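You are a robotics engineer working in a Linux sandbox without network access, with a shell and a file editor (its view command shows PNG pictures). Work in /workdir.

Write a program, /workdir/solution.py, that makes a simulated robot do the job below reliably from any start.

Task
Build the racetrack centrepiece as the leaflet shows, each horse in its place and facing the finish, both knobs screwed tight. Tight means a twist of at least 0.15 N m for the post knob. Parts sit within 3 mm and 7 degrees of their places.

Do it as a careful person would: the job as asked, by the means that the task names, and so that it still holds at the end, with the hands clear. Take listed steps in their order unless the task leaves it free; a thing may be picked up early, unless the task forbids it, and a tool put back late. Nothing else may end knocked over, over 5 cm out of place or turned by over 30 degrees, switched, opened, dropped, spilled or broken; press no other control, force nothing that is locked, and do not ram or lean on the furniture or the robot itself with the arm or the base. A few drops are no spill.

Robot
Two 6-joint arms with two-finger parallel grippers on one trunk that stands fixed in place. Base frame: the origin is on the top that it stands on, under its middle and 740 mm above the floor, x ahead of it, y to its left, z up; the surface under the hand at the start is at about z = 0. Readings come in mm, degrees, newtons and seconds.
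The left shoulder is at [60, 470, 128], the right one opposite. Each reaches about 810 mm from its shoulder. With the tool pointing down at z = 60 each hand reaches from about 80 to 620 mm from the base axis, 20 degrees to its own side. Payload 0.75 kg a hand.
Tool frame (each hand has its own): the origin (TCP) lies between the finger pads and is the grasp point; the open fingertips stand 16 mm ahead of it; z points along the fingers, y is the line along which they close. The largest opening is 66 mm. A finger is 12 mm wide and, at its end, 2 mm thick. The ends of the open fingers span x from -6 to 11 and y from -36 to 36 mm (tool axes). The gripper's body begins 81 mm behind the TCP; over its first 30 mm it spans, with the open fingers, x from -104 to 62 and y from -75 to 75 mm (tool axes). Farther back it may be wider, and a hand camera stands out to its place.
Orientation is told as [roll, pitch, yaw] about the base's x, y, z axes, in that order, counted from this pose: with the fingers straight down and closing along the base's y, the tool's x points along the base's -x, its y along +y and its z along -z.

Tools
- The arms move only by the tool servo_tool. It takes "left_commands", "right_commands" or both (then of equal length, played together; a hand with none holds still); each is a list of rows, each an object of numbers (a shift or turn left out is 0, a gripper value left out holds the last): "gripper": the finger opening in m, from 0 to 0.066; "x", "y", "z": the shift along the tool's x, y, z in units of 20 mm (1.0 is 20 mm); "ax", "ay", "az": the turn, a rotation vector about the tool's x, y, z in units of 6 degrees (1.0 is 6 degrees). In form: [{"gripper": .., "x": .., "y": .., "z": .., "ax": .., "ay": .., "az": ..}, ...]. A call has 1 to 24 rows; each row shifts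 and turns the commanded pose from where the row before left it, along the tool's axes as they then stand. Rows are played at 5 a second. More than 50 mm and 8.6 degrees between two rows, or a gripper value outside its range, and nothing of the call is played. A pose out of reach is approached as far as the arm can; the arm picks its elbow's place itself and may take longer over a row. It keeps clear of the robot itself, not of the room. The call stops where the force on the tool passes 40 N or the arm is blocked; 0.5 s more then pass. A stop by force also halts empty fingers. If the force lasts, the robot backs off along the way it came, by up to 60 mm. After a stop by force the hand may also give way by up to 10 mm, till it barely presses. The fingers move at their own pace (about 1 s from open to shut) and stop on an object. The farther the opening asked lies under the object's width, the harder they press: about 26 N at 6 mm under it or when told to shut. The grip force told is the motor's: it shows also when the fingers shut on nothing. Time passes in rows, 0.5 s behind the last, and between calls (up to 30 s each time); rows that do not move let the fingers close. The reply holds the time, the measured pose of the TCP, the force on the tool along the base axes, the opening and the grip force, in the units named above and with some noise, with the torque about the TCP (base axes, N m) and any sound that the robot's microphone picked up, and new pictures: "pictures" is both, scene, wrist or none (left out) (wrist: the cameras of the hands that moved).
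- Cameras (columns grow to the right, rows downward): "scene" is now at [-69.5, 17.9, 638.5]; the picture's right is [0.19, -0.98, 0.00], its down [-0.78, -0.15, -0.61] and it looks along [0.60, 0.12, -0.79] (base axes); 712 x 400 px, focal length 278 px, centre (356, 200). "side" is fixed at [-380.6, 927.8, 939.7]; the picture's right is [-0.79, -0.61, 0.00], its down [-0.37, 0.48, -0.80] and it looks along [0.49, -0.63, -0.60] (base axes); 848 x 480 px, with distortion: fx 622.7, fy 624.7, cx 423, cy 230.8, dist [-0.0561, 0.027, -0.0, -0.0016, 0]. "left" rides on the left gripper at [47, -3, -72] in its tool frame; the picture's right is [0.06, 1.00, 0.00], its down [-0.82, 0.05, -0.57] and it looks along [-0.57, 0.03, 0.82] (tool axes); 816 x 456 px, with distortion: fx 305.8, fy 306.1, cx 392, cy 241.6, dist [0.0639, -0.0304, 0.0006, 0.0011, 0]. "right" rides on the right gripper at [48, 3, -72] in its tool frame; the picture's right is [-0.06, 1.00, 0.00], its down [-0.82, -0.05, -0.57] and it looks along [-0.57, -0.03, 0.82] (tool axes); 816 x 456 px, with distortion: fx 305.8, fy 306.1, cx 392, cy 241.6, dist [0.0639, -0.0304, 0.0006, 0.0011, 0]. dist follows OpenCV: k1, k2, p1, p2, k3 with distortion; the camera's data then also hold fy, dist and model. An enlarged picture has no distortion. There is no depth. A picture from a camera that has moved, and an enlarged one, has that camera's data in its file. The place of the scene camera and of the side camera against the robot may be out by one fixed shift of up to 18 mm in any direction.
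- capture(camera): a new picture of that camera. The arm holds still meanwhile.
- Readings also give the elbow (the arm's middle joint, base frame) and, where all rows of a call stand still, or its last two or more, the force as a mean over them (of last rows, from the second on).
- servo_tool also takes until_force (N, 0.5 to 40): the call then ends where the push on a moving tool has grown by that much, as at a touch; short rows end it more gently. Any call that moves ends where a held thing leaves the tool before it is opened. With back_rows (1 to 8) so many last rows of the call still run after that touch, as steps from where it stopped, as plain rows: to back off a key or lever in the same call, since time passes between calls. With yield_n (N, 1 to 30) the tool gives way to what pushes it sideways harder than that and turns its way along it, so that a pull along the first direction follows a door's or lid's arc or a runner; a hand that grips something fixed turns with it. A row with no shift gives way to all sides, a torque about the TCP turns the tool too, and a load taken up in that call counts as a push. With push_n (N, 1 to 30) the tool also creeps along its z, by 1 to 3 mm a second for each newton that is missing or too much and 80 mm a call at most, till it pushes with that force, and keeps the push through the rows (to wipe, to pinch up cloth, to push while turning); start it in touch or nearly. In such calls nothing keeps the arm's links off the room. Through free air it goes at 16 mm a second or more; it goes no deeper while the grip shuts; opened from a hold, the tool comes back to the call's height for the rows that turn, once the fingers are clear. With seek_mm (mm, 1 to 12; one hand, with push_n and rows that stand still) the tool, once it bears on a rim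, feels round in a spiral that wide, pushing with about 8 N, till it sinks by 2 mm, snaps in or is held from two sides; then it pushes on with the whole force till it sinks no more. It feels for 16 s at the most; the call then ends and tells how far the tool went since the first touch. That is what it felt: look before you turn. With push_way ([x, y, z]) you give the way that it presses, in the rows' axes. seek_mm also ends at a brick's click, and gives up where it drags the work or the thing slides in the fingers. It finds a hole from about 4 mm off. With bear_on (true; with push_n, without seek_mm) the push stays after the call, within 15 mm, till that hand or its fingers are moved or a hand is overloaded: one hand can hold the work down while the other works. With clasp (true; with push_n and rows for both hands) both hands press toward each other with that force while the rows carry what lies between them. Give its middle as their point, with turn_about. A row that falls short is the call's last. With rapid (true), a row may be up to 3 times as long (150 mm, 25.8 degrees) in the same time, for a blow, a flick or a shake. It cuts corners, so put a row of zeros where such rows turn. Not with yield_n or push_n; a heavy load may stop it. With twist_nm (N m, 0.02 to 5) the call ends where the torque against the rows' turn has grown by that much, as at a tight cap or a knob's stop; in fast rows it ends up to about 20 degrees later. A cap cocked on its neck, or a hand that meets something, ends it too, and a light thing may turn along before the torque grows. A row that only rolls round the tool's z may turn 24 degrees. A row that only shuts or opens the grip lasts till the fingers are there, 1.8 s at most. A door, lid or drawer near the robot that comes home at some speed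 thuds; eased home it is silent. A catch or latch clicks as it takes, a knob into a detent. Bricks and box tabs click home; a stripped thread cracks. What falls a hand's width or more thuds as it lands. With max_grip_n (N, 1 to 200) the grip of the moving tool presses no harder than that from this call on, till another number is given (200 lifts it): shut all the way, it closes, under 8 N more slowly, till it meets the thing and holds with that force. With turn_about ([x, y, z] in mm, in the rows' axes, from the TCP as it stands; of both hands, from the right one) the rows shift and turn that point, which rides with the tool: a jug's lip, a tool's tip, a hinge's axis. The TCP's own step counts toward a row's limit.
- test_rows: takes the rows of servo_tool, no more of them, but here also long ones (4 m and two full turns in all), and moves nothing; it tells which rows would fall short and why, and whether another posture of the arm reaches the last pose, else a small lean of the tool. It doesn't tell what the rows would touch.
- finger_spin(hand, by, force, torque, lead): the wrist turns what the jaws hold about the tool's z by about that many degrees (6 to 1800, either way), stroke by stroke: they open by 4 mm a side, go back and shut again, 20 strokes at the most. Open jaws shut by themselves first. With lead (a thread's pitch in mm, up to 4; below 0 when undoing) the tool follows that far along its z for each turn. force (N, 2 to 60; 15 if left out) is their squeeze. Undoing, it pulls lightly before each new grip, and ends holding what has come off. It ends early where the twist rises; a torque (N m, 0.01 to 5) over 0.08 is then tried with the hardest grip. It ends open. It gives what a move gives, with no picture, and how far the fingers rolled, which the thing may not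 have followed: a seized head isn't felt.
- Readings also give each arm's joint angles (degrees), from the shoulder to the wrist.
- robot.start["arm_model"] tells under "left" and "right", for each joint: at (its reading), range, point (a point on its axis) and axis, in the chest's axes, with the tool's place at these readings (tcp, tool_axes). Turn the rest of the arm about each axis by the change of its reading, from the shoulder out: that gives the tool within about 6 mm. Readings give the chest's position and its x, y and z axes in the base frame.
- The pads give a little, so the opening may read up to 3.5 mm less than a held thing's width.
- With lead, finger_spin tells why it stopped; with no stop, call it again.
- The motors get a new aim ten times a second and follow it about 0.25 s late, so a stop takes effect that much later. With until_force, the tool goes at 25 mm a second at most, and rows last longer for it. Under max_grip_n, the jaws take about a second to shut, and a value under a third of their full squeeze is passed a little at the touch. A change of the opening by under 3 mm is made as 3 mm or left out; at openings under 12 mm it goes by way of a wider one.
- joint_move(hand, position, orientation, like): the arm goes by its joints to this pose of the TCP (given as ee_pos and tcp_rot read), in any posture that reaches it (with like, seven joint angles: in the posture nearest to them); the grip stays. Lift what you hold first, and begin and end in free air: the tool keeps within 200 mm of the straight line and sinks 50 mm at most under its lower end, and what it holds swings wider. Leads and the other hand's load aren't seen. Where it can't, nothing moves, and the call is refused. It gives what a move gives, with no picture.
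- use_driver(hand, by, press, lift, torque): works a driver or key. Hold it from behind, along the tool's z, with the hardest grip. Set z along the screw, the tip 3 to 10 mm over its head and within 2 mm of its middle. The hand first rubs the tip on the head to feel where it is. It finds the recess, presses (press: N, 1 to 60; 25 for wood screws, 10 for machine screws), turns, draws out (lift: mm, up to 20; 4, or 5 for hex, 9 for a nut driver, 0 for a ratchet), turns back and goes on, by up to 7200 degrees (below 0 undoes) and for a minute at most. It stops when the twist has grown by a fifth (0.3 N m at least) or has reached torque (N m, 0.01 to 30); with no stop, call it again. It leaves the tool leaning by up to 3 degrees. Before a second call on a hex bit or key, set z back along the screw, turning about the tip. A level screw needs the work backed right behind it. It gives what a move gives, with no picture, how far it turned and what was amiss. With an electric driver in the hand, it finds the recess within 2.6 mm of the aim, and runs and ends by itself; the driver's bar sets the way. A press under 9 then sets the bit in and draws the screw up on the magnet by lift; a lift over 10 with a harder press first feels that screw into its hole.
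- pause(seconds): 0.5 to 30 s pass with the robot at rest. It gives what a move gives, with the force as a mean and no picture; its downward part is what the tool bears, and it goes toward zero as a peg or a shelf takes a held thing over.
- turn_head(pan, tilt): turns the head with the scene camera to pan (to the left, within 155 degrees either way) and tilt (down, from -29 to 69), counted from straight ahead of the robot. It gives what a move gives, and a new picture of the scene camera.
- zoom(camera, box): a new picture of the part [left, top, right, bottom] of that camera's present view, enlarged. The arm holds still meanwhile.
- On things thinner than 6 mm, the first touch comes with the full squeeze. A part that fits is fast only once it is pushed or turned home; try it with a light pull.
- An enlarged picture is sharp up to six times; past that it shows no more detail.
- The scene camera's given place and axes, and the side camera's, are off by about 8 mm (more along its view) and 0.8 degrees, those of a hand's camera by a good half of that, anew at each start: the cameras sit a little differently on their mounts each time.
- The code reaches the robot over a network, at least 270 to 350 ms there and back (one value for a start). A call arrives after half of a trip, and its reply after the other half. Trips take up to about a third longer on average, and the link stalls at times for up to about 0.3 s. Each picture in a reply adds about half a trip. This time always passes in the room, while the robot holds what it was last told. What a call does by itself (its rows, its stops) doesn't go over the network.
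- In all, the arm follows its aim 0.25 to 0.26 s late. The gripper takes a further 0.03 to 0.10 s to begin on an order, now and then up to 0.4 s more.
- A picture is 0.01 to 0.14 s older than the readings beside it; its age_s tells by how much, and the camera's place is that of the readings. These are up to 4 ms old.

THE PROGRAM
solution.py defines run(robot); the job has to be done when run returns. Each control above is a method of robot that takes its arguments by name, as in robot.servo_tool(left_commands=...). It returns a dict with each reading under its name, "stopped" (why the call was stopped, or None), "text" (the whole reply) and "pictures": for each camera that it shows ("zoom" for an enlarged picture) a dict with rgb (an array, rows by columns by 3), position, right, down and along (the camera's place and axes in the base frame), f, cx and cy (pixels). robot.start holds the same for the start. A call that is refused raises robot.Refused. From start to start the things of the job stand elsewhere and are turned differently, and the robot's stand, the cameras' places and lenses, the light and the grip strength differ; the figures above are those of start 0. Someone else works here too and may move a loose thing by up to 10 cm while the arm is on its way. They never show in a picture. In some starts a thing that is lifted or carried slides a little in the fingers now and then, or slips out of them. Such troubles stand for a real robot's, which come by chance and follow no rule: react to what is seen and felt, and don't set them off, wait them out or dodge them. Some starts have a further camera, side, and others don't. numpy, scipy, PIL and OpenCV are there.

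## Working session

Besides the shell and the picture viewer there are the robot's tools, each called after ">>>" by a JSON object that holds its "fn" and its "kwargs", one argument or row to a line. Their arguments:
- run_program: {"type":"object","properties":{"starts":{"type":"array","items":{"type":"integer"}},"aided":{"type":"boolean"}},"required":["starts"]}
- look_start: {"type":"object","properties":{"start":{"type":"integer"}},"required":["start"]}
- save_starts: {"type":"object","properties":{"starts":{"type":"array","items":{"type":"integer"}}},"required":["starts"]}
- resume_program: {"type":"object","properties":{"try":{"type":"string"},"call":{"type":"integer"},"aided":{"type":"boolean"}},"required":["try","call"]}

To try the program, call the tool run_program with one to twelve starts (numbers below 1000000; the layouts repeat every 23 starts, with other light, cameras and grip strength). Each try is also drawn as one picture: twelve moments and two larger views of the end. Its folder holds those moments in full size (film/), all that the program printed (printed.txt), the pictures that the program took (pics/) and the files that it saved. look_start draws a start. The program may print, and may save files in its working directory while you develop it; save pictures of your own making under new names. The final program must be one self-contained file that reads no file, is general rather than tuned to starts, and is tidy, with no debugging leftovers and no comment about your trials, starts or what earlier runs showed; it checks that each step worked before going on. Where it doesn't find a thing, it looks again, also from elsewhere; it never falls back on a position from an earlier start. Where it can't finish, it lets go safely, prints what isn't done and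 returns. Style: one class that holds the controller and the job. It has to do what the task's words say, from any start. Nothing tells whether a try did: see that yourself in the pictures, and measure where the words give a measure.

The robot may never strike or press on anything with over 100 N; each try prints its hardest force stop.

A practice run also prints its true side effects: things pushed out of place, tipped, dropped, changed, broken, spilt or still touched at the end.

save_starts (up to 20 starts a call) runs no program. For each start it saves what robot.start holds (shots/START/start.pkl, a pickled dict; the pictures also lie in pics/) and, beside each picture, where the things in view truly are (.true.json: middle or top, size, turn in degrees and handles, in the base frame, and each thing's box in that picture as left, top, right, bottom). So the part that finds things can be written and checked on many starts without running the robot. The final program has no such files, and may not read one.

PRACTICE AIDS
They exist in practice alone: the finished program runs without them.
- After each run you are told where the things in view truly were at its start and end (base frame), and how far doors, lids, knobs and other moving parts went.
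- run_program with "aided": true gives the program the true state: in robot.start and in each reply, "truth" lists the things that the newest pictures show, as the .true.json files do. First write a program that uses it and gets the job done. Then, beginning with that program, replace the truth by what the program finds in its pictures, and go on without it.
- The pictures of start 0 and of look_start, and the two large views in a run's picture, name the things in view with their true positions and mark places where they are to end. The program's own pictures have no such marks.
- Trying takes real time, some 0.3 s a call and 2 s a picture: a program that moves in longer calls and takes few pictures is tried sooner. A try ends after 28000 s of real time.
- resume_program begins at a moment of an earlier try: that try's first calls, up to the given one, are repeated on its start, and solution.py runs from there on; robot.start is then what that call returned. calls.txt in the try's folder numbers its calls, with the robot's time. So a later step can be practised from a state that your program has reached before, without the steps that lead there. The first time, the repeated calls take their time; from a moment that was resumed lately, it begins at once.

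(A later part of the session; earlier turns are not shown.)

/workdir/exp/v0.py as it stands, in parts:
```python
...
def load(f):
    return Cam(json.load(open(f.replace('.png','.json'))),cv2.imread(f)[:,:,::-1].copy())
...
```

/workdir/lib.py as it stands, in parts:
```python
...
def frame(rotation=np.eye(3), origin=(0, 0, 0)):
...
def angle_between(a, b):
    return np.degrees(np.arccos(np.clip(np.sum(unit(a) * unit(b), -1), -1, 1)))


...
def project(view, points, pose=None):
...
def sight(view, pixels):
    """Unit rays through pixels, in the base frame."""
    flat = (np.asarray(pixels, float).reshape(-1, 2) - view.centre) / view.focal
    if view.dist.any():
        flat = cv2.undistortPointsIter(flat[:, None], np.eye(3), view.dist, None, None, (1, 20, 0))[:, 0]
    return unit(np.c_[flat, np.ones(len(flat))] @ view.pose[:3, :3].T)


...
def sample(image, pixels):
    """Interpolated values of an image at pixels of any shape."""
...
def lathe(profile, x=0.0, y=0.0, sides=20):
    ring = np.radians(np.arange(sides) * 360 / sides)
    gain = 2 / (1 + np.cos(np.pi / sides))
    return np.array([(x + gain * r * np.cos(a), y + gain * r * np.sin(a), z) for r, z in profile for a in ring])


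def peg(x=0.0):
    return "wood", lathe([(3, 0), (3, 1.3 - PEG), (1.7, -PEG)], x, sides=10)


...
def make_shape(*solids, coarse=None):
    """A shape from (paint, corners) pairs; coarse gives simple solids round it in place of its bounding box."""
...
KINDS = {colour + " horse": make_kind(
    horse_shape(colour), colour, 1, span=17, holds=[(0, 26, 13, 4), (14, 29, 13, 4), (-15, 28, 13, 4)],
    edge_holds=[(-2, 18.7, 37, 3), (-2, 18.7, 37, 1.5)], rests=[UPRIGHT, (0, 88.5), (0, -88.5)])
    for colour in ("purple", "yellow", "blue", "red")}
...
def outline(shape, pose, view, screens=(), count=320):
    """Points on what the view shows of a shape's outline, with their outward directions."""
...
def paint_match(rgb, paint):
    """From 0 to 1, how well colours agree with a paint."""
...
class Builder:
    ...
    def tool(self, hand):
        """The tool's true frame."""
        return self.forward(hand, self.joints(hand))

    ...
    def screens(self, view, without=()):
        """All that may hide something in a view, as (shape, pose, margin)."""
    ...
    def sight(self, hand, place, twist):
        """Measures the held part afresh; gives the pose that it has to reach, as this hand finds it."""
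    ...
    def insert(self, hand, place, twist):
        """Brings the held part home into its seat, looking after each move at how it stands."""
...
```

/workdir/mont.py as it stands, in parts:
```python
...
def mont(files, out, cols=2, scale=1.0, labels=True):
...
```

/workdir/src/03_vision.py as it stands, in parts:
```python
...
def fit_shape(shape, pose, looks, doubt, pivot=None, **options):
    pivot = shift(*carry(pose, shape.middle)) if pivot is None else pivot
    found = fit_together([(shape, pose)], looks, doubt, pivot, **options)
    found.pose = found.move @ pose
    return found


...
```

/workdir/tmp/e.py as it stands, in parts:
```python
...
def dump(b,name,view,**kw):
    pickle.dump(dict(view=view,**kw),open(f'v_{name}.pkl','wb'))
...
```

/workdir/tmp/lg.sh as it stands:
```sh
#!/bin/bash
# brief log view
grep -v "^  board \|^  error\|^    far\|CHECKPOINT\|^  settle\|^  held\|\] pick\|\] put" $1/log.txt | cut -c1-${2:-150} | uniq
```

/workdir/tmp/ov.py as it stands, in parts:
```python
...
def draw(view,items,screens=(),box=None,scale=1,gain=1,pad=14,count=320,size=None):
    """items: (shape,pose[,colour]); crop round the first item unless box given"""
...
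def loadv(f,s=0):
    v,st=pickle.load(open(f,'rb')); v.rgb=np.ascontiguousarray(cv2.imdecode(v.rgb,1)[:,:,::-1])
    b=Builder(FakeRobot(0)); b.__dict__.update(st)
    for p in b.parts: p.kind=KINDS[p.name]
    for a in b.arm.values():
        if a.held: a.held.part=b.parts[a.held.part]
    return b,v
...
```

```bash
cd /workdir && tmp/lg.sh runs/025_start25 150 | grep -v "stands\|tray" | sed -n '/PICK post/,$p' | grep -v "^  knob 0\|wind 33" | head -150
```

```text
[405] PICK post left slant 45 width 16 skew 0 cost 4.4 at [266.22 364.43  18.17] t 604.9
  look post 0.67 0.92 [-6.07  1.74  0.65  0.    0.    4.15]
  grip 15.2 of 16
[412] MOVE left cost 2.9 goal t 620.4
  [419] OFF miss 3.21 height 19.95 [ 0.26 -2.84 19.12 -0.88  6.26 -0.23]
  dip [ 0.95 -1.81 11.27] [3.8, -3.5, 7.9]
  [427] OFF miss 1.40 height 11.84 [-0.43 -1.23 11.72 -0.37 -0.99 -0.57]
  dip [ 0.2  -0.55 10.58] [-0.4, 0.7, 4.4]
  [435] OFF miss 0.21 height 10.34 [-0.09  0.11 10.33  0.09  0.06 -0.47]
  dip [ 0.75 -1.22 10.67] [-0.9, 1.4, 5.5]
  [442] OFF miss 0.79 height 10.88 [-0.76 -0.29 10.86  0.13 -0.19  0.46]
  dip [-0.3   0.13  6.76] [1.3, -1.0, 2.3]
  [451] OFF miss 0.48 height 5.62 [ 0.32  0.29  5.59  0.08  0.27 -0.74]
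  push [-0.26 -0.19  0.75] [-3.8, 4.9, 7.3]
  [455] OFF miss 0.40 height 0.57 [ 0.08  0.33  0.57  0.25  0.04 -0.19]
  put 0.86 [(201, 0.79), (184, 0.87), (191, 0.93)] [ 0.09  0.46  0.74  0.31 -0.05  0.3 ]
  truth [413.0, -138.0, 75.0] 96.0 0 want [ 416.6 -143.2   74.6]
[461] PICK post left slant 30 width 16 skew 0 cost 1.7 at [345.72 361.25  18.41] t 678.8
  look post 0.68 0.93 [-1.83  4.87  1.11  0.    0.    0.75]
  grip 15.2 of 16
[468] MOVE left cost 0.7 goal t 692.0
  [474] OFF miss 3.64 height 26.50 [-3.4  -1.31 26.46  0.48  0.25  0.02]
  dip [ 0.4  -0.12  6.36] [-0.2, -1.9, 1.9]
  [482] OFF miss 0.29 height 5.83 [ 0.21  0.03  5.81  0.13 -0.1   1.01]
  push [-0.27 -0.55  0.09] [-0.6, 1.3, 4.8]
  [486] OFF miss 2.17 height -3.98 [ 0.06  1.7  -4.01  2.11  0.2   0.55]
  put 0.71 [(197, 0.7), (147, 0.72), (192, 0.71)] [ 0.2   0.46  0.36 -0.01 -0.04 -0.62]
  truth [244.0, -150.0, 75.0] -177.0 0 want [ 247.1 -154.3   74.6]
[491] PICK banner right slant 0 width 18 skew 0 cost 0.1 at [ 578.67 -348.16   -2.71] t 718.2
  look banner 0.93 0.77 [-0.69  3.45 -0.98  0.    0.   -0.09]
  grip 17.2 of 18
[500] MOVE right cost 0.1 goal t 736.6
  [506] OFF miss 1.22 height 49.56 [-0.94 -0.54 48.7  -1.91  0.59 -0.12]
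  dip [-0.18  0.34 30.05] [4.5, 6.1, 1.5]
  [511] OFF miss 0.84 height 29.52 [-0.14  0.69 29.23  0.72 -0.2   0.1 ]
  push [ 0.73  3.77 14.56] [-1.9, -0.7, 21.9]
  [515] OFF miss 4.05 height 27.19 [ 0.57  3.49 20.22  1.68 -4.71 -0.25]
  dip [ 0.01  0.18 31.19] [-0.3, -0.3, 0.1]
  [522] OFF miss 0.64 height 31.16 [ 0.14 -0.13 31.07 -1.21 -0.07  0.32]
  push [ 0.53  3.8  11.08] [0.8, 2.0, 20.7]
  [526] OFF miss 4.20 height 26.90 [ 0.03  3.75 19.64 -0.24 -4.9  -0.31]
  dip [ 0.72 -0.98 30.27] [0.3, 0.1, 2.0]
  [532] OFF miss 1.66 height 30.43 [ 0.9  -1.31 29.99 -1.57 -0.29 -0.02]
  push [ 0.42  0.73 -0.09] [2.6, 1.9, 12.3]
  [536] OFF miss 1.24 height 1.23 [ 0.35  0.67  1.13  0.53 -0.06  0.35]
  press 8 0.0 [ 0.01  0.12 -0.17] [2.3, 1.5, 18.2]
  [541] OFF miss 1.48 height 1.13 [ 0.35  0.84  1.1   0.44 -0.02  0.4 ]
  put 0.82 [(192, 0.8), (206, 0.69), (250, 0.95)] [0.29 0.78 1.11 1.23 0.05 0.25]
  truth [329.0, -143.0, 118.0] 4.0 0 want [ 332.  -148.7  117.1]
[547] PICK knob left slant 27 width 16 skew 0 cost 10.7 at [471.34 351.8   13.23] t 796.9
  look knob 0.75 1.00 [-0.72  4.68  1.75  5.96  0.    0.31]
  search 0.76 [-1.  5.  1.  6.  0.  0.] []
  grip 15.2 of 16
[556] MOVE left cost 10.4 handover t 815.8
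  taker 0.73 [(101, 0.74)] [ 0.31 -3.76 -4.39 -0.47 -0.54 -0.06] [0.56 1.08 0.43 1.42 1.41 1.42]
  grip 24.4 of 25
[569] MOVE right cost 4.4 [120. -60.   0.] t 840.9
  put 0.03 [(99, 0.03)] [ 0.8  -0.74 -0.06  0.19  0.2  -0.  ]
  truth [109.0, -24.0, 12.0] 149.0 87 want [120.  -60.   15.5]
[577] TROUBLE the knob does not sit
[594] LOCATE knob t 860.5
  [597] lead [114.02 -26.4   12.53] 0.69 0.94 [112.91 -26.83  11.01]
  [602] lead [112.91 -26.83  11.01] 0.79 0.87 [113.25 -25.44  10.63]
  [607] lead [112.91 -26.83  11.01] 0.84 0.98 [112.75 -23.91  11.75]
  examined 0.74 [0.73 0.81 0.87 0.91 0.06] [100.33 -36.34  11.18  48.18  93.95 101.82]
[608] PICK knob left slant 48 width 25 skew 0 cost 11.5 at [ 95.9  350.33  12.93] t 903.8
  look knob 0.69 1.00 [ 1.26  0.75 -7.35  0.47  0.    0.02]
  search 0.73 [  2.   1. -10.   1.   0.   0.] []
  grip 22.4 of 25
[618] MOVE left cost 8.9 [120.  90.   0.] t 930.9
  put 0.87 [(113, 0.86)] [ 2.53 -0.59 -3.31  0.   -0.78 -0.01]
  truth [109.0, -24.0, 12.0] 149.0 87 want [120.   90.   15.5]
[627] PICK knob right slant 0 width 25 skew 0 cost 0.6 at [120.  90.   0.] t 950.2
  look knob 0.63 1.00 [ 1.98 -3.14 -2.6   0.    0.    0.  ]
  search 0.81 [ 1. -2. -5.  0.  0.  0.] []
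  grip 21.6 of 25
[636] MOVE right cost 1.3 goal t 970.5
  stud 0.79 [(15, 0.93), (34, 0.67), (37, 0.82)] [0.6  0.25 0.  ] [0.19 0.22]
  [642] OFF miss 3.43 height 26.33 [ 3.31 -0.39 26.35  2.05  1.56 -0.07]
  dip [0.33 0.25 7.69] [3.8, 3.5, 16.1]
  stud 0.87 [(15, 0.86)] [0.01 0.07 0.  ] [0.37 0.63]
  [647] OFF miss 0.23 height 7.02 [ 0.01  0.26  7.02 -0.04 -0.37 -0.26]
  catch 216 [-0.18 -0.15 -0.29] [-5.3, -4.4, 0.0]
  put 0.86 [(110, 0.8), (65, 0.89), (121, 0.9)] [ 0.07 -0.02 -0.65  0.11  0.44  0.13]
  truth [109.0, -24.0, 12.0] 149.0 87 want [ 416.7 -143.   145.6]
[654] TIGHTEN right 0.0 150.0 480.0 t 995.3
  turned 1980.0 True
  put 0.79 [(91, 0.71), (48, 0.82), (101, 0.84)] [-0.44 -0.2   1.   -0.59  1.14 -0.17]
[798] PICK knob right slant 5 width 16 skew 0 cost 12.7 at [100.33 -36.34  11.18] t 1169.5
  look knob 0.78 1.00 [-0.68 -1.19  0.79  0.05  0.7   0.03]
  search 0.80 [-1. -2.  1.  0.  1.  0.] []
  grip 14.0 of 16
[806] MOVE right cost 12.6 handover t 1186.1
  taker 0.91 [(99, 0.91)] [-1.49 -0.33  3.19 -0.01  0.01  0.05] [0.66 0.48 1.02 1.48 1.49 1.47]
  grip 31.6 of 25
[816] TROUBLE the knob was missed
[824] LAY DOWN right [ 120.41  -71.01   23.95  124.72 -124.72    5.45]
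[842] LOCATE knob t 1244.8
  [845] lead [126.07 -62.56  12.31] 0.78 0.97 [125.32 -61.97  10.32]
  [848] lead [125.32 -61.97  10.32] 0.92 0.96 [126.06 -61.97  11.49]
  [851] lead [125.32 -61.97  10.32] 0.88 0.97 [126.25 -60.64  13.96]
  examined 0.74 [0.68 0.8  0.74 0.95 0.  ] [126.52 -78.45  13.23 -73.27  70.31  69.53]
[851] PICK knob right slant 12 width 16 skew 0 cost 10.7 at [126.52 -78.45  13.23] t 1273.2
  look knob 0.76 1.00 [ 0.66  0.09  1.38  0.16 -0.    0.01]
  search 0.78 [ 1.  0.  2.  0. -0.  0.] []
  grip 15.2 of 16
[858] MOVE right cost 9.6 handover t 1291.3
  taker 0.75 [(94, 0.74)] [ 0.34 -3.92  7.55  0.79  0.22 -0.2 ] [0.71 1.18 0.26 1.39 1.27 1.44]
  grip 23.2 of 25
[871] MOVE left cost 4.3 [120.  60.   0.] t 1318.4
  put 0.86 [(112, 0.85)] [-0.08 -0.97 -3.24  0.21  0.11 -0.01]
  truth [116.0, 63.0, 16.0] 157.0 0 want [120.   60.   15.5]
[879] PICK knob right slant 0 width 25 skew 0 cost 0.1 at [120.  60.   0.] t 1333.4
  look knob 0.65 1.00 [-0.7  -0.33 -2.62  0.    0.    0.  ]
  search 0.84 [-1.  1. -5.  0.  0.  0.] []
  grip 22.4 of 25
[888] MOVE right cost 1.0 goal t 1352.7
  stud 0.85 [(11, 0.82), (25, 0.93), (37, 0.77)] [-0.49  0.53  0.  ] [0.19 0.23]
  [894] OFF miss 1.09 height 20.84 [ 0.71 -0.9  20.84  1.42 -0.42 -0.38]
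  dip [0.22 0.08 7.24] [0.0, 1.3, 8.3]
  stud 0.70 [(14, 0.66)] [-0.06 -0.15  0.  ] [0.37 0.65]
  [901] OFF miss 1.06 height 7.06 [ 0.31  1.01  7.06  0.5  -0.08  0.11]
  catch 216 [ 0.14 -0.17 -0.75] [2.7, 4.8, 1.4]
  put 0.88 [(112, 0.84), (35, 0.9), (126, 0.92)] [-0.5   0.77 -0.75  1.02 -0.47 -0.01]
  truth [244.0, -150.0, 152.0] -36.0 0 want [ 247.1 -154.3  145.6]
[908] TIGHTEN right 0.0 132.0 468.0 t 1378.8
  wind 295 [0.   0.01 0.13 0.22 0.16 0.23 0.28 0.3 ] [-1.16 -0.62 25.82] 22.4
  turned 1975.0 True
  put 0.78 [(92, 0.62), (50, 0.89), (101, 0.83)] [-0.84 -0.85  0.89  0.89  1.32 -0.35]
real 2939 cpu 164
```

```bash
cd /workdir && sed -n '/\[360\] MOVE/,/\[697\]/p' runs/025_start23/log.txt | grep -v "stands\|tray\|settle" | cut -c1-160 | head -70; sed -n '/\[893\] LOC/,/\[948\]/p' runs/025_start23/log.txt | grep -v "stands\|tray\|settle\|error\|far" | cut -c1-160 | head -40
```

```text
[360] MOVE right cost 1.1 goal t 516.4
  board 0.75 [-0.29 -0.38  0.    0.    0.    0.02]
  error 0.81 [(70, 0.71), (13, 0.96), (155, 0.89)] [-0.31  0.92 -1.03 -0.07 -0.08  0.03] [0.17 0.27 0.48]
  error 0.65 [(144, 0.5), (72, 0.96), (196, 0.63)] [-0.18  0.17  0.74  0.1   0.12 -0.16] [0.19 0.17 0.77]
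  error 0.68 [(104, 0.56), (70, 0.92), (188, 0.62)] [ 0.98  3.97  0.18 -0.52  0.13  0.01] [0.15 0.29 0.89]
  held 0.58 [(112, 0.7), (63, 0.64), (108, 0.5)] [-1.21 -0.12  1.74 -0.92  2.98  0.02] [0.18 0.21 0.2  0.82 0.64 0.97]
    far [(63, 0.63), (109, 0.51)] [ 0.16 -0.08 -0.12] [0.16 0.2  0.21]
  [366] OFF miss 0.94 height 21.09 [ 0.04 -0.31 21.07 -3.09  1.09  0.57]
  dip [ 0.64  0.22 10.03] [4.1, 5.7, 6.5]
  error 0.76 [(56, 0.9), (139, 0.73)] [-0.05  0.58  1.55 -0.09 -0.03  0.15] [0.23 0.35 0.54]
  error 0.67 [(119, 0.61), (57, 0.95), (196, 0.63)] [-0.22  0.2   0.7   0.11  0.1  -0.17] [0.2  0.18 0.78]
  error 0.66 [(95, 0.53), (51, 0.9), (188, 0.62)] [ 1.04  3.91  0.2  -0.49  0.15  0.01] [0.15 0.3  0.9 ]
  held 0.48 [(113, 0.46), (50, 0.59), (101, 0.45)] [ 1.56  0.2  -2.06  1.16 -6.79 -0.04] [0.18 0.2  0.21 0.73 0.61 0.98]
    far [(49, 0.6), (101, 0.46)] [0.01 0.07 0.16] [0.17 0.23 0.23]
  [371] OFF miss 2.78 height 9.48 [ 0.05  1.44  9.4   6.94 -1.09 -0.79]
  dip [1.97 1.41 9.65] [8.4, 7.2, 13.1]
  error 0.77 [(56, 0.7), (154, 0.89)] [-0.4   0.9  -0.76 -0.01 -0.01  0.04] [0.18 0.47 0.62]
  error 0.64 [(142, 0.52), (62, 0.9), (196, 0.64)] [-0.2   0.23  0.71  0.1   0.13 -0.16] [0.2  0.17 0.78]
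  error 0.67 [(101, 0.57), (52, 0.91), (188, 0.62)] [ 1.07  3.84  0.27 -0.5   0.13 -0.01] [0.15 0.3  0.9 ]
  held 0.59 [(112, 0.64), (63, 0.77), (111, 0.52)] [-1.04 -0.23  1.97 -1.55 12.47  0.24] [0.16 0.19 0.2  0.83 0.63 0.96]
    far [(64, 0.78), (111, 0.52)] [ 0.03  0.07 -0.08] [0.15 0.17 0.21]
  [377] OFF miss 3.44 height 10.91 [ -0.39  -1.13  10.67 -11.75   1.51   0.73]
  dip [ 1.14  0.98 10.03] [0.7, 1.0, 4.7]
  error 0.78 [(58, 0.9), (135, 0.73)] [-0.08  0.39  1.28 -0.09 -0.03  0.18] [0.27 0.37 0.51]
  error 0.68 [(115, 0.62), (57, 0.95), (195, 0.64)] [-0.24  0.19  0.63  0.12  0.11 -0.18] [0.2  0.18 0.78]
  error 0.63 [(89, 0.48), (51, 0.9), (185, 0.58)] [ 1.07  3.85  0.22 -0.47  0.12 -0.04] [0.15 0.31 0.9 ]
  held 0.44 [(118, 0.54), (23, 0.24), (109, 0.35)] [ 1.53  0.15 -2.66  0.4   3.42 -0.04] [0.2  0.22 0.2  0.97 0.68 0.96]
    far [(23, 0.69), (108, 0.37)] [ 0.48 -0.02  0.7 ] [0.19 0.32 0.24]
  [383] OFF miss 3.26 height 9.75 [-0.88 -2.58  9.73 -2.97 -0.12  0.01]
  dip [1.22 1.13 7.32] [0.9, 1.7, 3.9]
  error 0.78 [(57, 0.91), (125, 0.72)] [-0.03  0.56  1.24 -0.09 -0.02  0.13] [0.28 0.41 0.48]
  error 0.68 [(114, 0.64), (57, 0.95), (177, 0.61)] [-0.23  0.18  0.59  0.08  0.09 -0.17] [0.2  0.18 0.78]
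  error 0.63 [(83, 0.47), (50, 0.9), (176, 0.58)] [ 1.1   3.82  0.23 -0.43  0.11 -0.1 ] [0.15 0.31 0.9 ]
  held 0.44 [(119, 0.55), (12, 0.17), (104, 0.33)] [ 0.24  0.13 -0.43  0.34  1.28 -0.02] [0.18 0.2  0.22 1.   0.68 0.96]
    far [(14, 0.56), (109, 0.36)] [0.64 0.03 0.53] [0.22 0.47 0.27]
  [389] OFF miss 0.44 height 7.66 [-0.33  0.54  7.66 -1.09 -0.28 -0.03]
  press 11 40.0 [ 0.28 -0.64 -8.08] [-3.6, -6.4, 11.7]
  error 0.78 [(49, 0.89), (115, 0.76)] [ 0.06  0.61  1.21 -0.1  -0.04  0.16] [0.28 0.37 0.48]
  error 0.68 [(114, 0.67), (57, 0.92), (147, 0.59)] [-0.21  0.15  0.44  0.    0.06 -0.1 ] [0.21 0.18 0.78]
  error 0.62 [(82, 0.47), (50, 0.91), (150, 0.56)] [ 1.04  3.85  0.06 -0.39  0.07 -0.14] [0.15 0.31 0.91]
  held 0.43 [(105, 0.52), (94, 0.34)] [-1.62 -0.03  1.11 -1.54  5.74  0.27] [0.19 0.22 0.2  1.19 1.02 0.94]
    far [(92, 0.46)] [ 0.61 -0.87  0.82] [0.24 0.61 0.35]
  [394] OFF miss 1.19 height -0.02 [ 0.08  0.19 -0.1  -7.16  0.75  0.91]
  error 0.69 [(88, 0.68), (21, 0.87), (198, 0.69)] [ 0.62  1.03 -0.7  -0.09 -0.19  0.06] [0.2  0.26 0.33]
  error 0.67 [(124, 0.57), (57, 0.95), (196, 0.64)] [-0.27  0.21  0.6   0.1   0.11 -0.18] [0.2  0.18 0.78]
  error 0.64 [(131, 0.54), (51, 0.91), (188, 0.62)] [ 1.05  4.05  0.23 -0.53  0.11 -0.  ] [0.14 0.29 0.89]
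  put 0.54 [(141, 0.53), (46, 0.62), (145, 0.53)] [ 0.06  0.59  1.68 -6.17  1.14  0.14]
  truth [477.0, 0.0, 36.0] -169.0 6 want [476.6  -7.4  34.8]
[399] TROUBLE the bush does not sit
  board 0.73 [-0.02 -0.01  0.    0.    0.    0.  ]
  board 0.72 [-0.    0.01  0.    0.    0.   -0.  ]
[416] LOCATE bush t 569.5
  [419] lead [477.27  -7.34  47.  ] 0.70 0.63 [480.04  -5.88  47.72]
  [424] lead [480.04  -5.88  47.72] 0.55 0.34 [479.15  -6.62  47.31]
  [427] lead [480.04  -5.88  47.72] 0.49 0.61 [475.68  -5.57  46.14]
  examined 0.48 [0.6  0.45 0.38 0.55 0.  ] [478.55  -6.85  20.68   0.     0.   -64.07]
  [438] lead [470.8  -67.55  47.04] 0.34 0.59 [ 466.39 -102.28   47.29]
  [441] lead [ 466.39 -102.28   47.29]
  [446] lead [ 466.39 -102.28   47.29] 0.25 0.55 [461.63 -83.29  45.66]
  examined 0.16 [0.24 0.07 0.29 0.32 0.  ] [463.19 -84.55  18.     0.     0.     0.  ]
  [461] lead [478.09  87.23  48.25] 0.39 0.52 [447.77 106.37  46.48]
  [464] lead [447.77 106.37  46.48] -0.22 0.20 [442.21 146.45  35.13]
  [469] lead [447.77 106.37  46.48] 0.13 0.76 [457.22  95.27  47.29]
  examined 0.26 [0.4  0.22 0.19 0.36 0.  ] [447.25 105.22  19.38   0.     0.     0.  ]
  [477] lead [263.34 -71.58  33.97] 0.29 0.96 [254.15 -74.98  47.78]
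  [482] lead [254.15 -74.98  47.78] 0.20 0.55 [263.64 -73.61  46.73]
  [485] lead [254.15 -74.98  47.78]
  examined 0.18 [0.13 0.35 0.22 0.57 0.06] [289.5  -66.23  16.07  -1.73 -83.05  30.41]
  [509] lead [470.29 -38.    37.45] 0.57 0.41 [479.49  -6.92  48.34]
  [514] lead [479.49  -6.92  48.34] 0.55 0.34 [479.26  -7.27  47.16]
[893] LOCATE bush t 1444.7
  [896] lead [490.09  -6.46  38.35] 0.29 0.72 [480.68 -18.28  47.05]
  [901] lead [480.68 -18.28  47.05] 0.47 0.55 [479.55  -5.49  46.9 ]
  [906] lead [480.68 -18.28  47.05] 0.25 0.57 [479.68 -16.21  35.62]
  examined 0.53 [0.56 0.62 0.59 0.53 0.06] [476.25  -6.68  20.81  -1.69   5.93  -0.21]
[906] PICK bush right slant 24 width 29 skew 0 cost 1.6 at [476.25  -6.68  20.81] t 1481.4
  look bush 0.56 0.95 [-0.4  -0.04  1.53  0.   -0.   -0.  ]
  search 0.59 [-1. -0.  2.  0. -0. -0.] []
  grip 27.4 of 29
  held 0.52 [(109, 0.52)] [-0.38 -0.32  4.37  0.25  3.4  -0.07] [0.77 0.26 0.73 1.1  2.74 0.96]
[913] MOVE right cost 1.2 goal t 1495.9
  board 0.51 [ 2.31 -5.84  0.    0.    0.   -1.  ]
  held 0.55 [(117, 0.28), (95, 0.74), (150, 0.65)] [  3.2   -2.27   3.55   1.53 -16.11  -0.19] [0.25 0.17 0.13 0.56 0.75 0.97]
  [919] OFF miss 11.35 height 18.71 [  8.15  -2.51  18.29   2.82 -15.86  -0.89]
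  dip [-0.97  0.34  7.15] [9.4, 10.2, 1.5]
  held 0.46 [(118, 0.29), (62, 0.66), (120, 0.52)] [-0.2   0.3   0.56 -1.63  1.36  0.14] [0.27 0.22 0.18 0.71 0.79 0.96]
  [928] OFF miss 0.21 height 7.24 [ 0.17 -0.13  7.23  1.25  1.85  0.07]
  press 11 20.0 [-0.11 -0.17 -7.37] [-6.6, -7.0, 11.6]
  held 0.42 [(109, 0.62), (51, 0.31), (98, 0.24)] [ 0.75  1.76 -1.75 -0.75  0.6   0.2 ] [0.2  0.18 0.2  0.79 0.91 0.97]
  [933] OFF miss 8.24 height 0.70 [-5.17  5.46  0.67  1.99  3.37  0.64]
  dip [-3.09 -1.39  0.67] [9.9, 10.8, -2.0]
  held 0.51 [(111, 0.54), (51, 0.58), (112, 0.43)] [-0.71 -0.1   0.8  -0.22  1.52  0.02] [0.25 0.22 0.17 0.77 0.86 0.96]
  [942] OFF miss 0.95 height 0.82 [-0.53 -0.1   0.81  0.34  2.18  0.49]
  put 0.56 [(138, 0.57), (107, 0.62), (141, 0.51)] [-0.48 -0.24  0.71  0.41  1.16  0.06]
  truth [468.0, -7.0, 35.0] -94.0 1 want [471.6 -11.5  34.8]
CHECKPOINT s10 call 947 t 1535.6
[948] PICK podium right slant 0 width 38 skew 0 cost 4.3 at [ 147.69 -272.18    9.84] t 1535.6
```

```bash
cd /workdir && cat src/03_vision.py | sed -n 1,175p; cat > tmp/t33.py <<'EOF'
import sys,glob; sys.path.insert(0,'tmp')
from ov import *
ims=[]
for n in (419,424,427,397,398,399,369,370,371):
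    f=glob.glob(f'runs/025_start23/v/{n:04d}_*.pkl')[0]
    b,v=loadv(f); k=KINDS['bush']
    pose=frame(np.eye(3),(477,-7,20.7))
    h=b.arm['right'].held
    if h: pose=b.tool('right')@h.in_hand
    wo=[p for p in b.parts if p.name=='bush' and (p.pose is None or p.pose[1,3]<50)]
    fit=fit_shape(k.shape,pose,[(v,b.screens(v,wo))],(3,3,2,4,4,0),passes=4)
    ims.append(draw(v,[(k.shape,fit.pose,(255,0,255))],b.screens(v,wo),size=(300,330),count=70,gain=1.3)); print(f,round(fit.score,2))
mont(ims,'tmp/a.png',5)
EOF
python3 tmp/t33.py
```

```text
# ---------------------------------------------------------------- laying shapes over pictures

# Hue (middle, spread), saturation (least, most) and value (least, most).
PAINTS = {
    "red": ((0, 18), (0.35, 2), (0.08, 2)), "blue": ((222, 24), (0.3, 2), (0.1, 2)),
    "purple": ((285, 36), (0.24, 2), (0.08, 2)), "yellow": ((46, 11), (0.62, 2), (0.25, 2)),
    "leaves": ((105, 50), (0.25, 2), (0.06, 0.62)), "black": ((0, 200), (-1, 0.5), (-1, 0.36)),
    "white": ((0, 200), (-1, 0.36), (0.3, 2)), "gold": ((40, 14), (0.45, 2), (0.08, 2)),
    "grass": ((110, 35), (0.3, 2), (0.15, 2)), "wood": ((30, 14), (0.32, 0.75), (0.2, 2)),
    "tray": ((0, 200), (0.29, 2), (0.1, 2)), "dark": ((0, 200), (-1, 2), (-1, 0.3)), "steel": ((0, 200), (-1, 2), (-1, 2))}
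SCATTER = np.r_[np.zeros((1, 6)), np.random.default_rng(0).normal(size=(239, 6))]


def enters(shape, pose, origin, targets, margin=0.0):
    """Where each ray from the origin first meets a shape, as a share of the way to its target; inf for a miss."""
    planes = shape.planes @ inv(pose)
    height = planes[:, :3] @ origin + planes[:, 3] - margin
    slope = (targets - origin) @ planes[:, :3].T
    with np.errstate(divide="ignore", invalid="ignore"):
        share = -height / slope
    first = np.maximum.reduceat(np.where(slope < 0, share, 0), shape.starts, 1)
    last = np.minimum.reduceat(np.where(slope >= 0, share, np.inf), shape.starts, 1)
    return np.where((first > 0) & (first < last), first, np.inf).min(1)


def in_sight(origin, points, screens):
    """Which points none of the (shape, pose, margin) screens hides."""
    free = np.ones(len(points), bool)
    if len(points):
        rays = unit(points - origin)
        for shape, pose, margin in screens:
            centre = carry(pose, shape.middle) - origin
            near = free & (norm(centre - rays * np.maximum(rays @ centre, 0)[:, None], axis=1) < shape.radius + margin)
            if near.any():
                free[near] = enters(shape, pose, origin, points[near], margin) > 1
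    return free


def outline(shape, pose, view, screens=(), count=320):
    """Points on what the view shows of a shape's outline, with their outward directions."""
    camera = view.pose[:3, 3]
    facing = shape.sides @ np.r_[carry(inv(pose), camera), 1] > 0
    rim = np.flatnonzero(facing[:, 0] != facing[:, 1])
    ends = carry(pose, shape.edges[rim])
    along = ends[:, 1] - ends[:, 0]
    reach = np.cumsum(norm(np.cross(along, unit(ends[:, 0] - camera)), axis=1))
    spacing = max(reach[-1] / count, 0.8)
    marks = np.arange(spacing / 2, reach[-1], spacing)
    edge = np.searchsorted(reach, marks)
    points = ends[edge, 1] - along[edge] * ((reach[edge] - marks) / np.diff(reach, prepend=0)[edge])[:, None]
    outward = unit(np.cross(along[edge], points - camera))
    outward *= np.sign(np.sum(outward * (shape.sides[rim[edge], :, :3].sum(1) @ pose[:3, :3].T), 1))[:, None]
    keep = np.isinf(enters(shape, pose, camera, points + 0.4 * outward))
    whole = max(keep.sum(), 1)
    keep &= in_picture(view, project(view, points), 4) & (unit(points - camera) @ view.pose[:3, 2] > 0.55)
    keep[keep] = in_sight(camera, points[keep], screens)
    return Record(points=points[keep], outward=outward[keep], along=unit(along[edge][keep]),
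                  paints=shape.paints[rim[edge]][keep], share=keep.sum() / whole, spacing=spacing)


def paint_match(rgb, paint):
    """From 0 to 1, how well colours agree with a paint."""
    hue, saturation, value = np.moveaxis(cv2.cvtColor(rgb.astype(np.float32) / 255, cv2.COLOR_RGB2HSV), -1, 0)
    (middle, spread), *ranges = PAINTS[paint]
    match = np.clip((spread - np.abs((hue - middle + 180) % 360 - 180)) / 8 + 0.5, 0, 1)
    for level, (low, high) in zip((saturation, value), ranges):
        match *= np.clip(np.minimum(level - low, high - level) / 0.1 + 0.5, 0, 1)
    return match


def edge_lines(view, shape, pose, screens, reach, count, grain):
    """Looks across a shape's outline in a view; gives the edges met, in mm outwards, and how much each counts."""
    rim = outline(shape, pose, view, screens, count)
    if len(rim.points) < 6:
        return None
    pixels = project(view, rim.points)
    along = unit(project(view, rim.points + 0.1 * rim.along) - pixels)
    across = along[:, ::-1] * (1, -1)
    scale = np.sum((project(view, rim.points + 0.1 * rim.outward) - pixels) * across, 1) / 0.1
    across, scale = across * np.sign(scale)[:, None], np.maximum(np.abs(scale), 0.05)
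    half = int(min(reach * np.median(scale), 45)) + 6
    steps = np.arange(-half, half + 1.0)
    spots = pixels[:, None] + steps[:, None] * across[:, None]
    colours = sum(sample(view.rgb, spots + side * along[:, None]).astype(np.float32) for side in (-1.2, 0, 1.2)) / 3
    colours = (colours[:, :-2] + 2 * colours[:, 1:-1] + colours[:, 2:]) / 4
    jump = norm(colours[:, 2:] - colours[:, :-2], axis=2)
    before, here, after = jump[:, 1:-3], jump[:, 2:-2], jump[:, 3:-1]
    inner, outer = colours[:, :-6], colours[:, 6:]
    contrast = here / ((inner + outer).mean(2) / 2 + 30)
    weight = ((here > before) & (here >= after)) * contrast ** 2 / (contrast ** 2 + 0.07 ** 2)
    weight *= in_picture(view, spots[:, 4:-4], 2)
    for paint in set(rim.paints):
        weight[rim.paints == paint] *= 0.45 + 0.55 * paint_match(inner[rim.paints == paint], paint)
    place = (steps[4:-4] + 0.5 * (before - after) / np.minimum(before - 2 * here + after, -1e-6)) / scale[:, None]
    best = np.argsort(-weight, 1)[:, :6]
    rim.place, rim.weight = np.take_along_axis(place, best, 1), np.take_along_axis(weight, best, 1)
    rim.grain = np.maximum(grain, 0.8 / scale)
    return rim


def settle(slopes, place, weight, grain, prior, reach):
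    """The step, in units of its doubt, that brings the outline onto the most edges.

    Points that alone tell about some way to move, such as the ends of a bar, get a louder voice."""
    count, size = slopes.shape
    firmness, ways = np.linalg.eigh(slopes.T @ slopes + np.eye(size))
    voice = np.sum((slopes @ ways) ** 2 / firmness, 1)
    voice = 0.5 / count + 0.5 * voice / voice.sum()

    def support(steps, blur):
        gap = place - (steps @ slopes.T)[..., None]
        return weight * np.exp(-0.5 * gap ** 2 / (grain[:, None] ** 2 + blur ** 2))

    def worth(steps, blur):
        return support(steps, blur).max(-1) @ voice - 0.008 * np.sum((steps + prior) ** 2, -1)

    def descend(steps, blurs):
        for blur in blurs:
            shares = support(steps, blur)
            shares /= shares.sum(-1, keepdims=True) + 0.15
            trust = 0.15 / (grain ** 2 + blur ** 2)
            stiffness = np.einsum("kn,ni,nj->kij", shares.sum(-1) * trust, slopes, slopes) + np.eye(size)
            pull = ((shares * place).sum(-1) * trust) @ slopes - prior
            steps = np.linalg.solve(stiffness, pull[..., None])[..., 0]
        best = worth(steps, 0).argmax()
        return steps[best], inv(stiffness[best])

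    trials = SCATTER[:int(np.clip(reach * 30, 8, len(SCATTER))), :size]
    trials = trials * min(1, reach / 2.5 / np.sqrt(np.mean(np.sum(slopes ** 2, 1))))
    step, spread = descend(trials[np.argsort(-worth(trials, reach / 7))[:4]], np.geomspace(reach / 5, 0.1, 7))
    if reach > 3:
        scans = step + ways.T[:, None] * np.linspace(-3, 3, 25)[:, None]
        peaks = scans[np.arange(size), worth(scans, reach / 20).argmax(1)]
        step, spread = descend(np.r_[[step], peaks], (0.7, 0.4, 0.2, 0.1))
    return step, support(step, 0.3).max(-1), voice, spread


def fit_together(members, looks, doubt, pivot, passes=3, count=260, least_grain=0.4):
    """The motion that brings (shape, pose) members onto their outlines in (view, screens) looks.

    doubt holds six spreads, in mm and degrees, along and about the axes of the pivot frame."""
    doubt = np.asarray(doubt, float)
    free = doubt > 0
    radius = max(shape.radius for shape, _ in members)
    reach = 2.5 * np.hypot(doubt[:3].max(), np.radians(doubt[3:].max()) * radius * 0.8)
    total, found = np.zeros(6), Record(move=np.eye(4), score=0.0, share=0.0, spread=doubt, scores=[])
    for _ in range(passes):
        rims = [edge_lines(view, shape, found.move @ pose, [screen for screen in screens if screen[1] is not pose],
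                           reach, count, least_grain) for view, screens in looks for shape, pose in members]
        seen = [rim for rim in rims if rim is not None]
        if not seen:
            return Record(move=np.eye(4), score=0.0, share=0.0, spread=doubt, scores=[])
        points, outward, place, weight, grain = (np.concatenate([getattr(rim, name) for rim in seen])
                                                 for name in ("points", "outward", "place", "weight", "grain"))
        points, outward = carry(inv(pivot), points) - total[:3], outward @ pivot[:3, :3]
        slopes = (np.c_[outward, np.radians(np.cross(points, outward))] * doubt)[:, free]
        step, support, voice, spread = settle(slopes, place, weight, grain, total[free] / doubt[free], reach)
        total[free] += step * doubt[free]
        found.move, found.score = pivot @ motion(total) @ inv(pivot), support @ voice
        found.share, found.spread = max(rim.share for rim in seen), np.zeros(6)
        found.spread[free] = np.sqrt(np.diag(spread)) * doubt[free]
        found.scores = [(len(part), round(float(part.mean()), 2)) for part in np.split(support, np.cumsum([len(rim.points) for rim in seen])[:-1])]
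        reach = max(reach / 2.5, 1.5)
    return found


def fit_shape(shape, pose, looks, doubt, pivot=None, **options):
    pivot = shift(*carry(pose, shape.middle)) if pivot is None else pivot
    found = fit_together([(shape, pose)], looks, doubt, pivot, **options)
    found.pose = found.move @ pose
    return found


def stamp(image, view, corners, value):
    """Paints a convex solid's place in a view."""
runs/025_start23/v/0419_right.pkl 0.51
runs/025_start23/v/0424_left.pkl 0.47
runs/025_start23/v/0427_left.pkl 0.58
runs/025_start23/v/0397_right.pkl 0.61
runs/025_start23/v/0398_zscene.pkl 0.61
runs/025_start23/v/0399_zleft.pkl 0.54
runs/025_start23/v/0369_right.pkl 0.64
runs/025_start23/v/0370_zscene.pkl 0.67
runs/025_start23/v/0371_zleft.pkl 0.51
```

View /workdir/tmp/a.png

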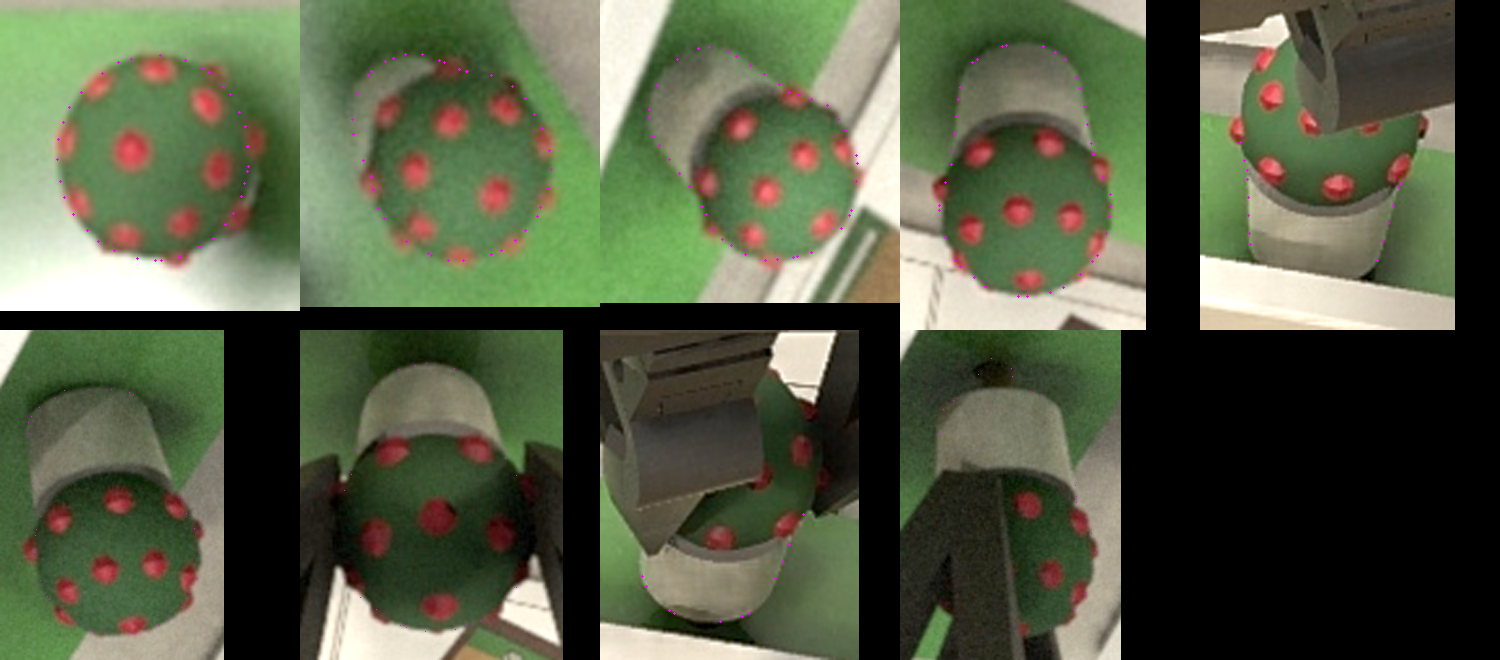

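```bash
cd /workdir && cat > tmp/t34.py <<'EOF'
import sys,glob,re; sys.path.insert(0,'tmp')
from ov import *
import lib
name=sys.argv[1]
S=[]
for run in sorted(glob.glob('runs/02[235]_start*')):
    cur=None;L=open(run+'/log.txt').read()
    marks=[(int(m[1]),m[2]) for m in re.finditer(r'^\[(\d+)\] (PICK \w+|TROUBLE|LOCATE)',L,re.M)]
    files=sorted(glob.glob(run+'/v/*.pkl')); num=[int(f.split('/')[-1][:4]) for f in files]
    for (n,w),(n2,w2) in zip(marks,marks[1:]):
        if w=='PICK '+name:
            fs=[f for f,k in zip(files,num) if n<k<=n2]
            for f in fs[:1]+fs[-3:]:
                b,v=loadv(f)
                ps=[p for p in b.parts if p.name==name and p.pose is not None]
                if not ps: continue
                H,W=v.rgb.shape[:2]
                p=min(ps,key=lambda p:angle_between(p.pose[:3,3]-v.pose[:3,3],sight(v,[W/2,H/2])[0]))
                sc=b.screens(v,[p]); fit=fit_shape(p.kind.shape,p.pose,[(v,sc)],(3,3,2,1,1,0),passes=4)
                if fit.share>0.6 and fit.score>0.4:
                    S.append((v,sc,fit.pose,fit.score,f))
print(len(S),np.mean([s[3] for s in S]))
pickle.dump(S,open(f'tmp/set_{name}.pkl','wb'))
EOF
python3 tmp/t34.py bush; cat > tmp/t35.py <<'EOF'
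import sys,glob,re; sys.path.insert(0,'tmp')
from ov import *
S=pickle.load(open('tmp/set_bush.pkl','rb'))[::2]
def mk(p):
    R,zc,r0,r1,h=p
    a=np.radians([-42,-21,0,21,42,63,84])
    return make_shape(("leaves",lathe([(1.008*R*np.cos(t),zc+1.008*R*np.sin(t)) for t in a])),("white",lathe([(r0,0),(r1,h)])),peg())
def ev(p):
    sh=mk(p); return np.mean([fit_shape(sh,pose,[(v,sc)],(1,1,.7,.5,.5,0),passes=2).score for v,sc,pose,*_ in S])
p=np.array([14.5,26,10.8,12.4,16.]); best=ev(p); print(best)
for step in (.6,.3):
  for _ in range(2):
    for i in range(5):
        for s in (1,-1):
            while True:
                q=p.copy(); q[i]+=s*step; e=ev(q)
                if e>best: best,p=e,q
                else: break
    print(p,best,flush=True)
sh=mk(p); C={'leaves':[],'white':[]}
for v,sc,pose,*_ in S:
    f=fit_shape(sh,pose,[(v,sc)],(1,1,.7,.5,.5,0),passes=2); o=outline(sh,f.pose,v,sc)
    c=sample(v.rgb,project(v,o.points-1.2*o.outward))
    for k in C: C[k].append(c[o.paints==k])
for k in C:
    c=np.concatenate(C[k]); hsv=cv2.cvtColor(c[None].astype(np.float32)/255,cv2.COLOR_RGB2HSV)[0]
    print(k,paint_match(c[None],k).mean(),np.percentile(hsv,[5,15,50,85,95],axis=0).T.round(2))
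EOF
time python3 tmp/t35.py
```

```text
99 0.5842892985222231
0.5996287661460469
[14.5 26.  10.8 12.4 15.4] 0.6000581359401472
[14.5 26.  10.8 12.4 15.4] 0.6000581359401472
[14.5 26.  10.8 12.4 15.4] 0.6000581359401472
[14.5 26.  10.8 12.4 15.4] 0.6000581359401472
leaves 0.66048014 [[  4.24  19.46  82.86 106.36 118.05]
 [  0.36   0.4    0.47   0.6    0.69]
 [  0.14   0.17   0.25   0.38   0.51]]
white 0.45482135 [[ 16.9   34.29  60.    90.   101.87]
 [  0.13   0.19   0.26   0.42   0.6 ]
 [  0.15   0.2    0.31   0.49   0.63]]
real	0m17.053s
user	0m16.870s
sys	0m0.384s
```

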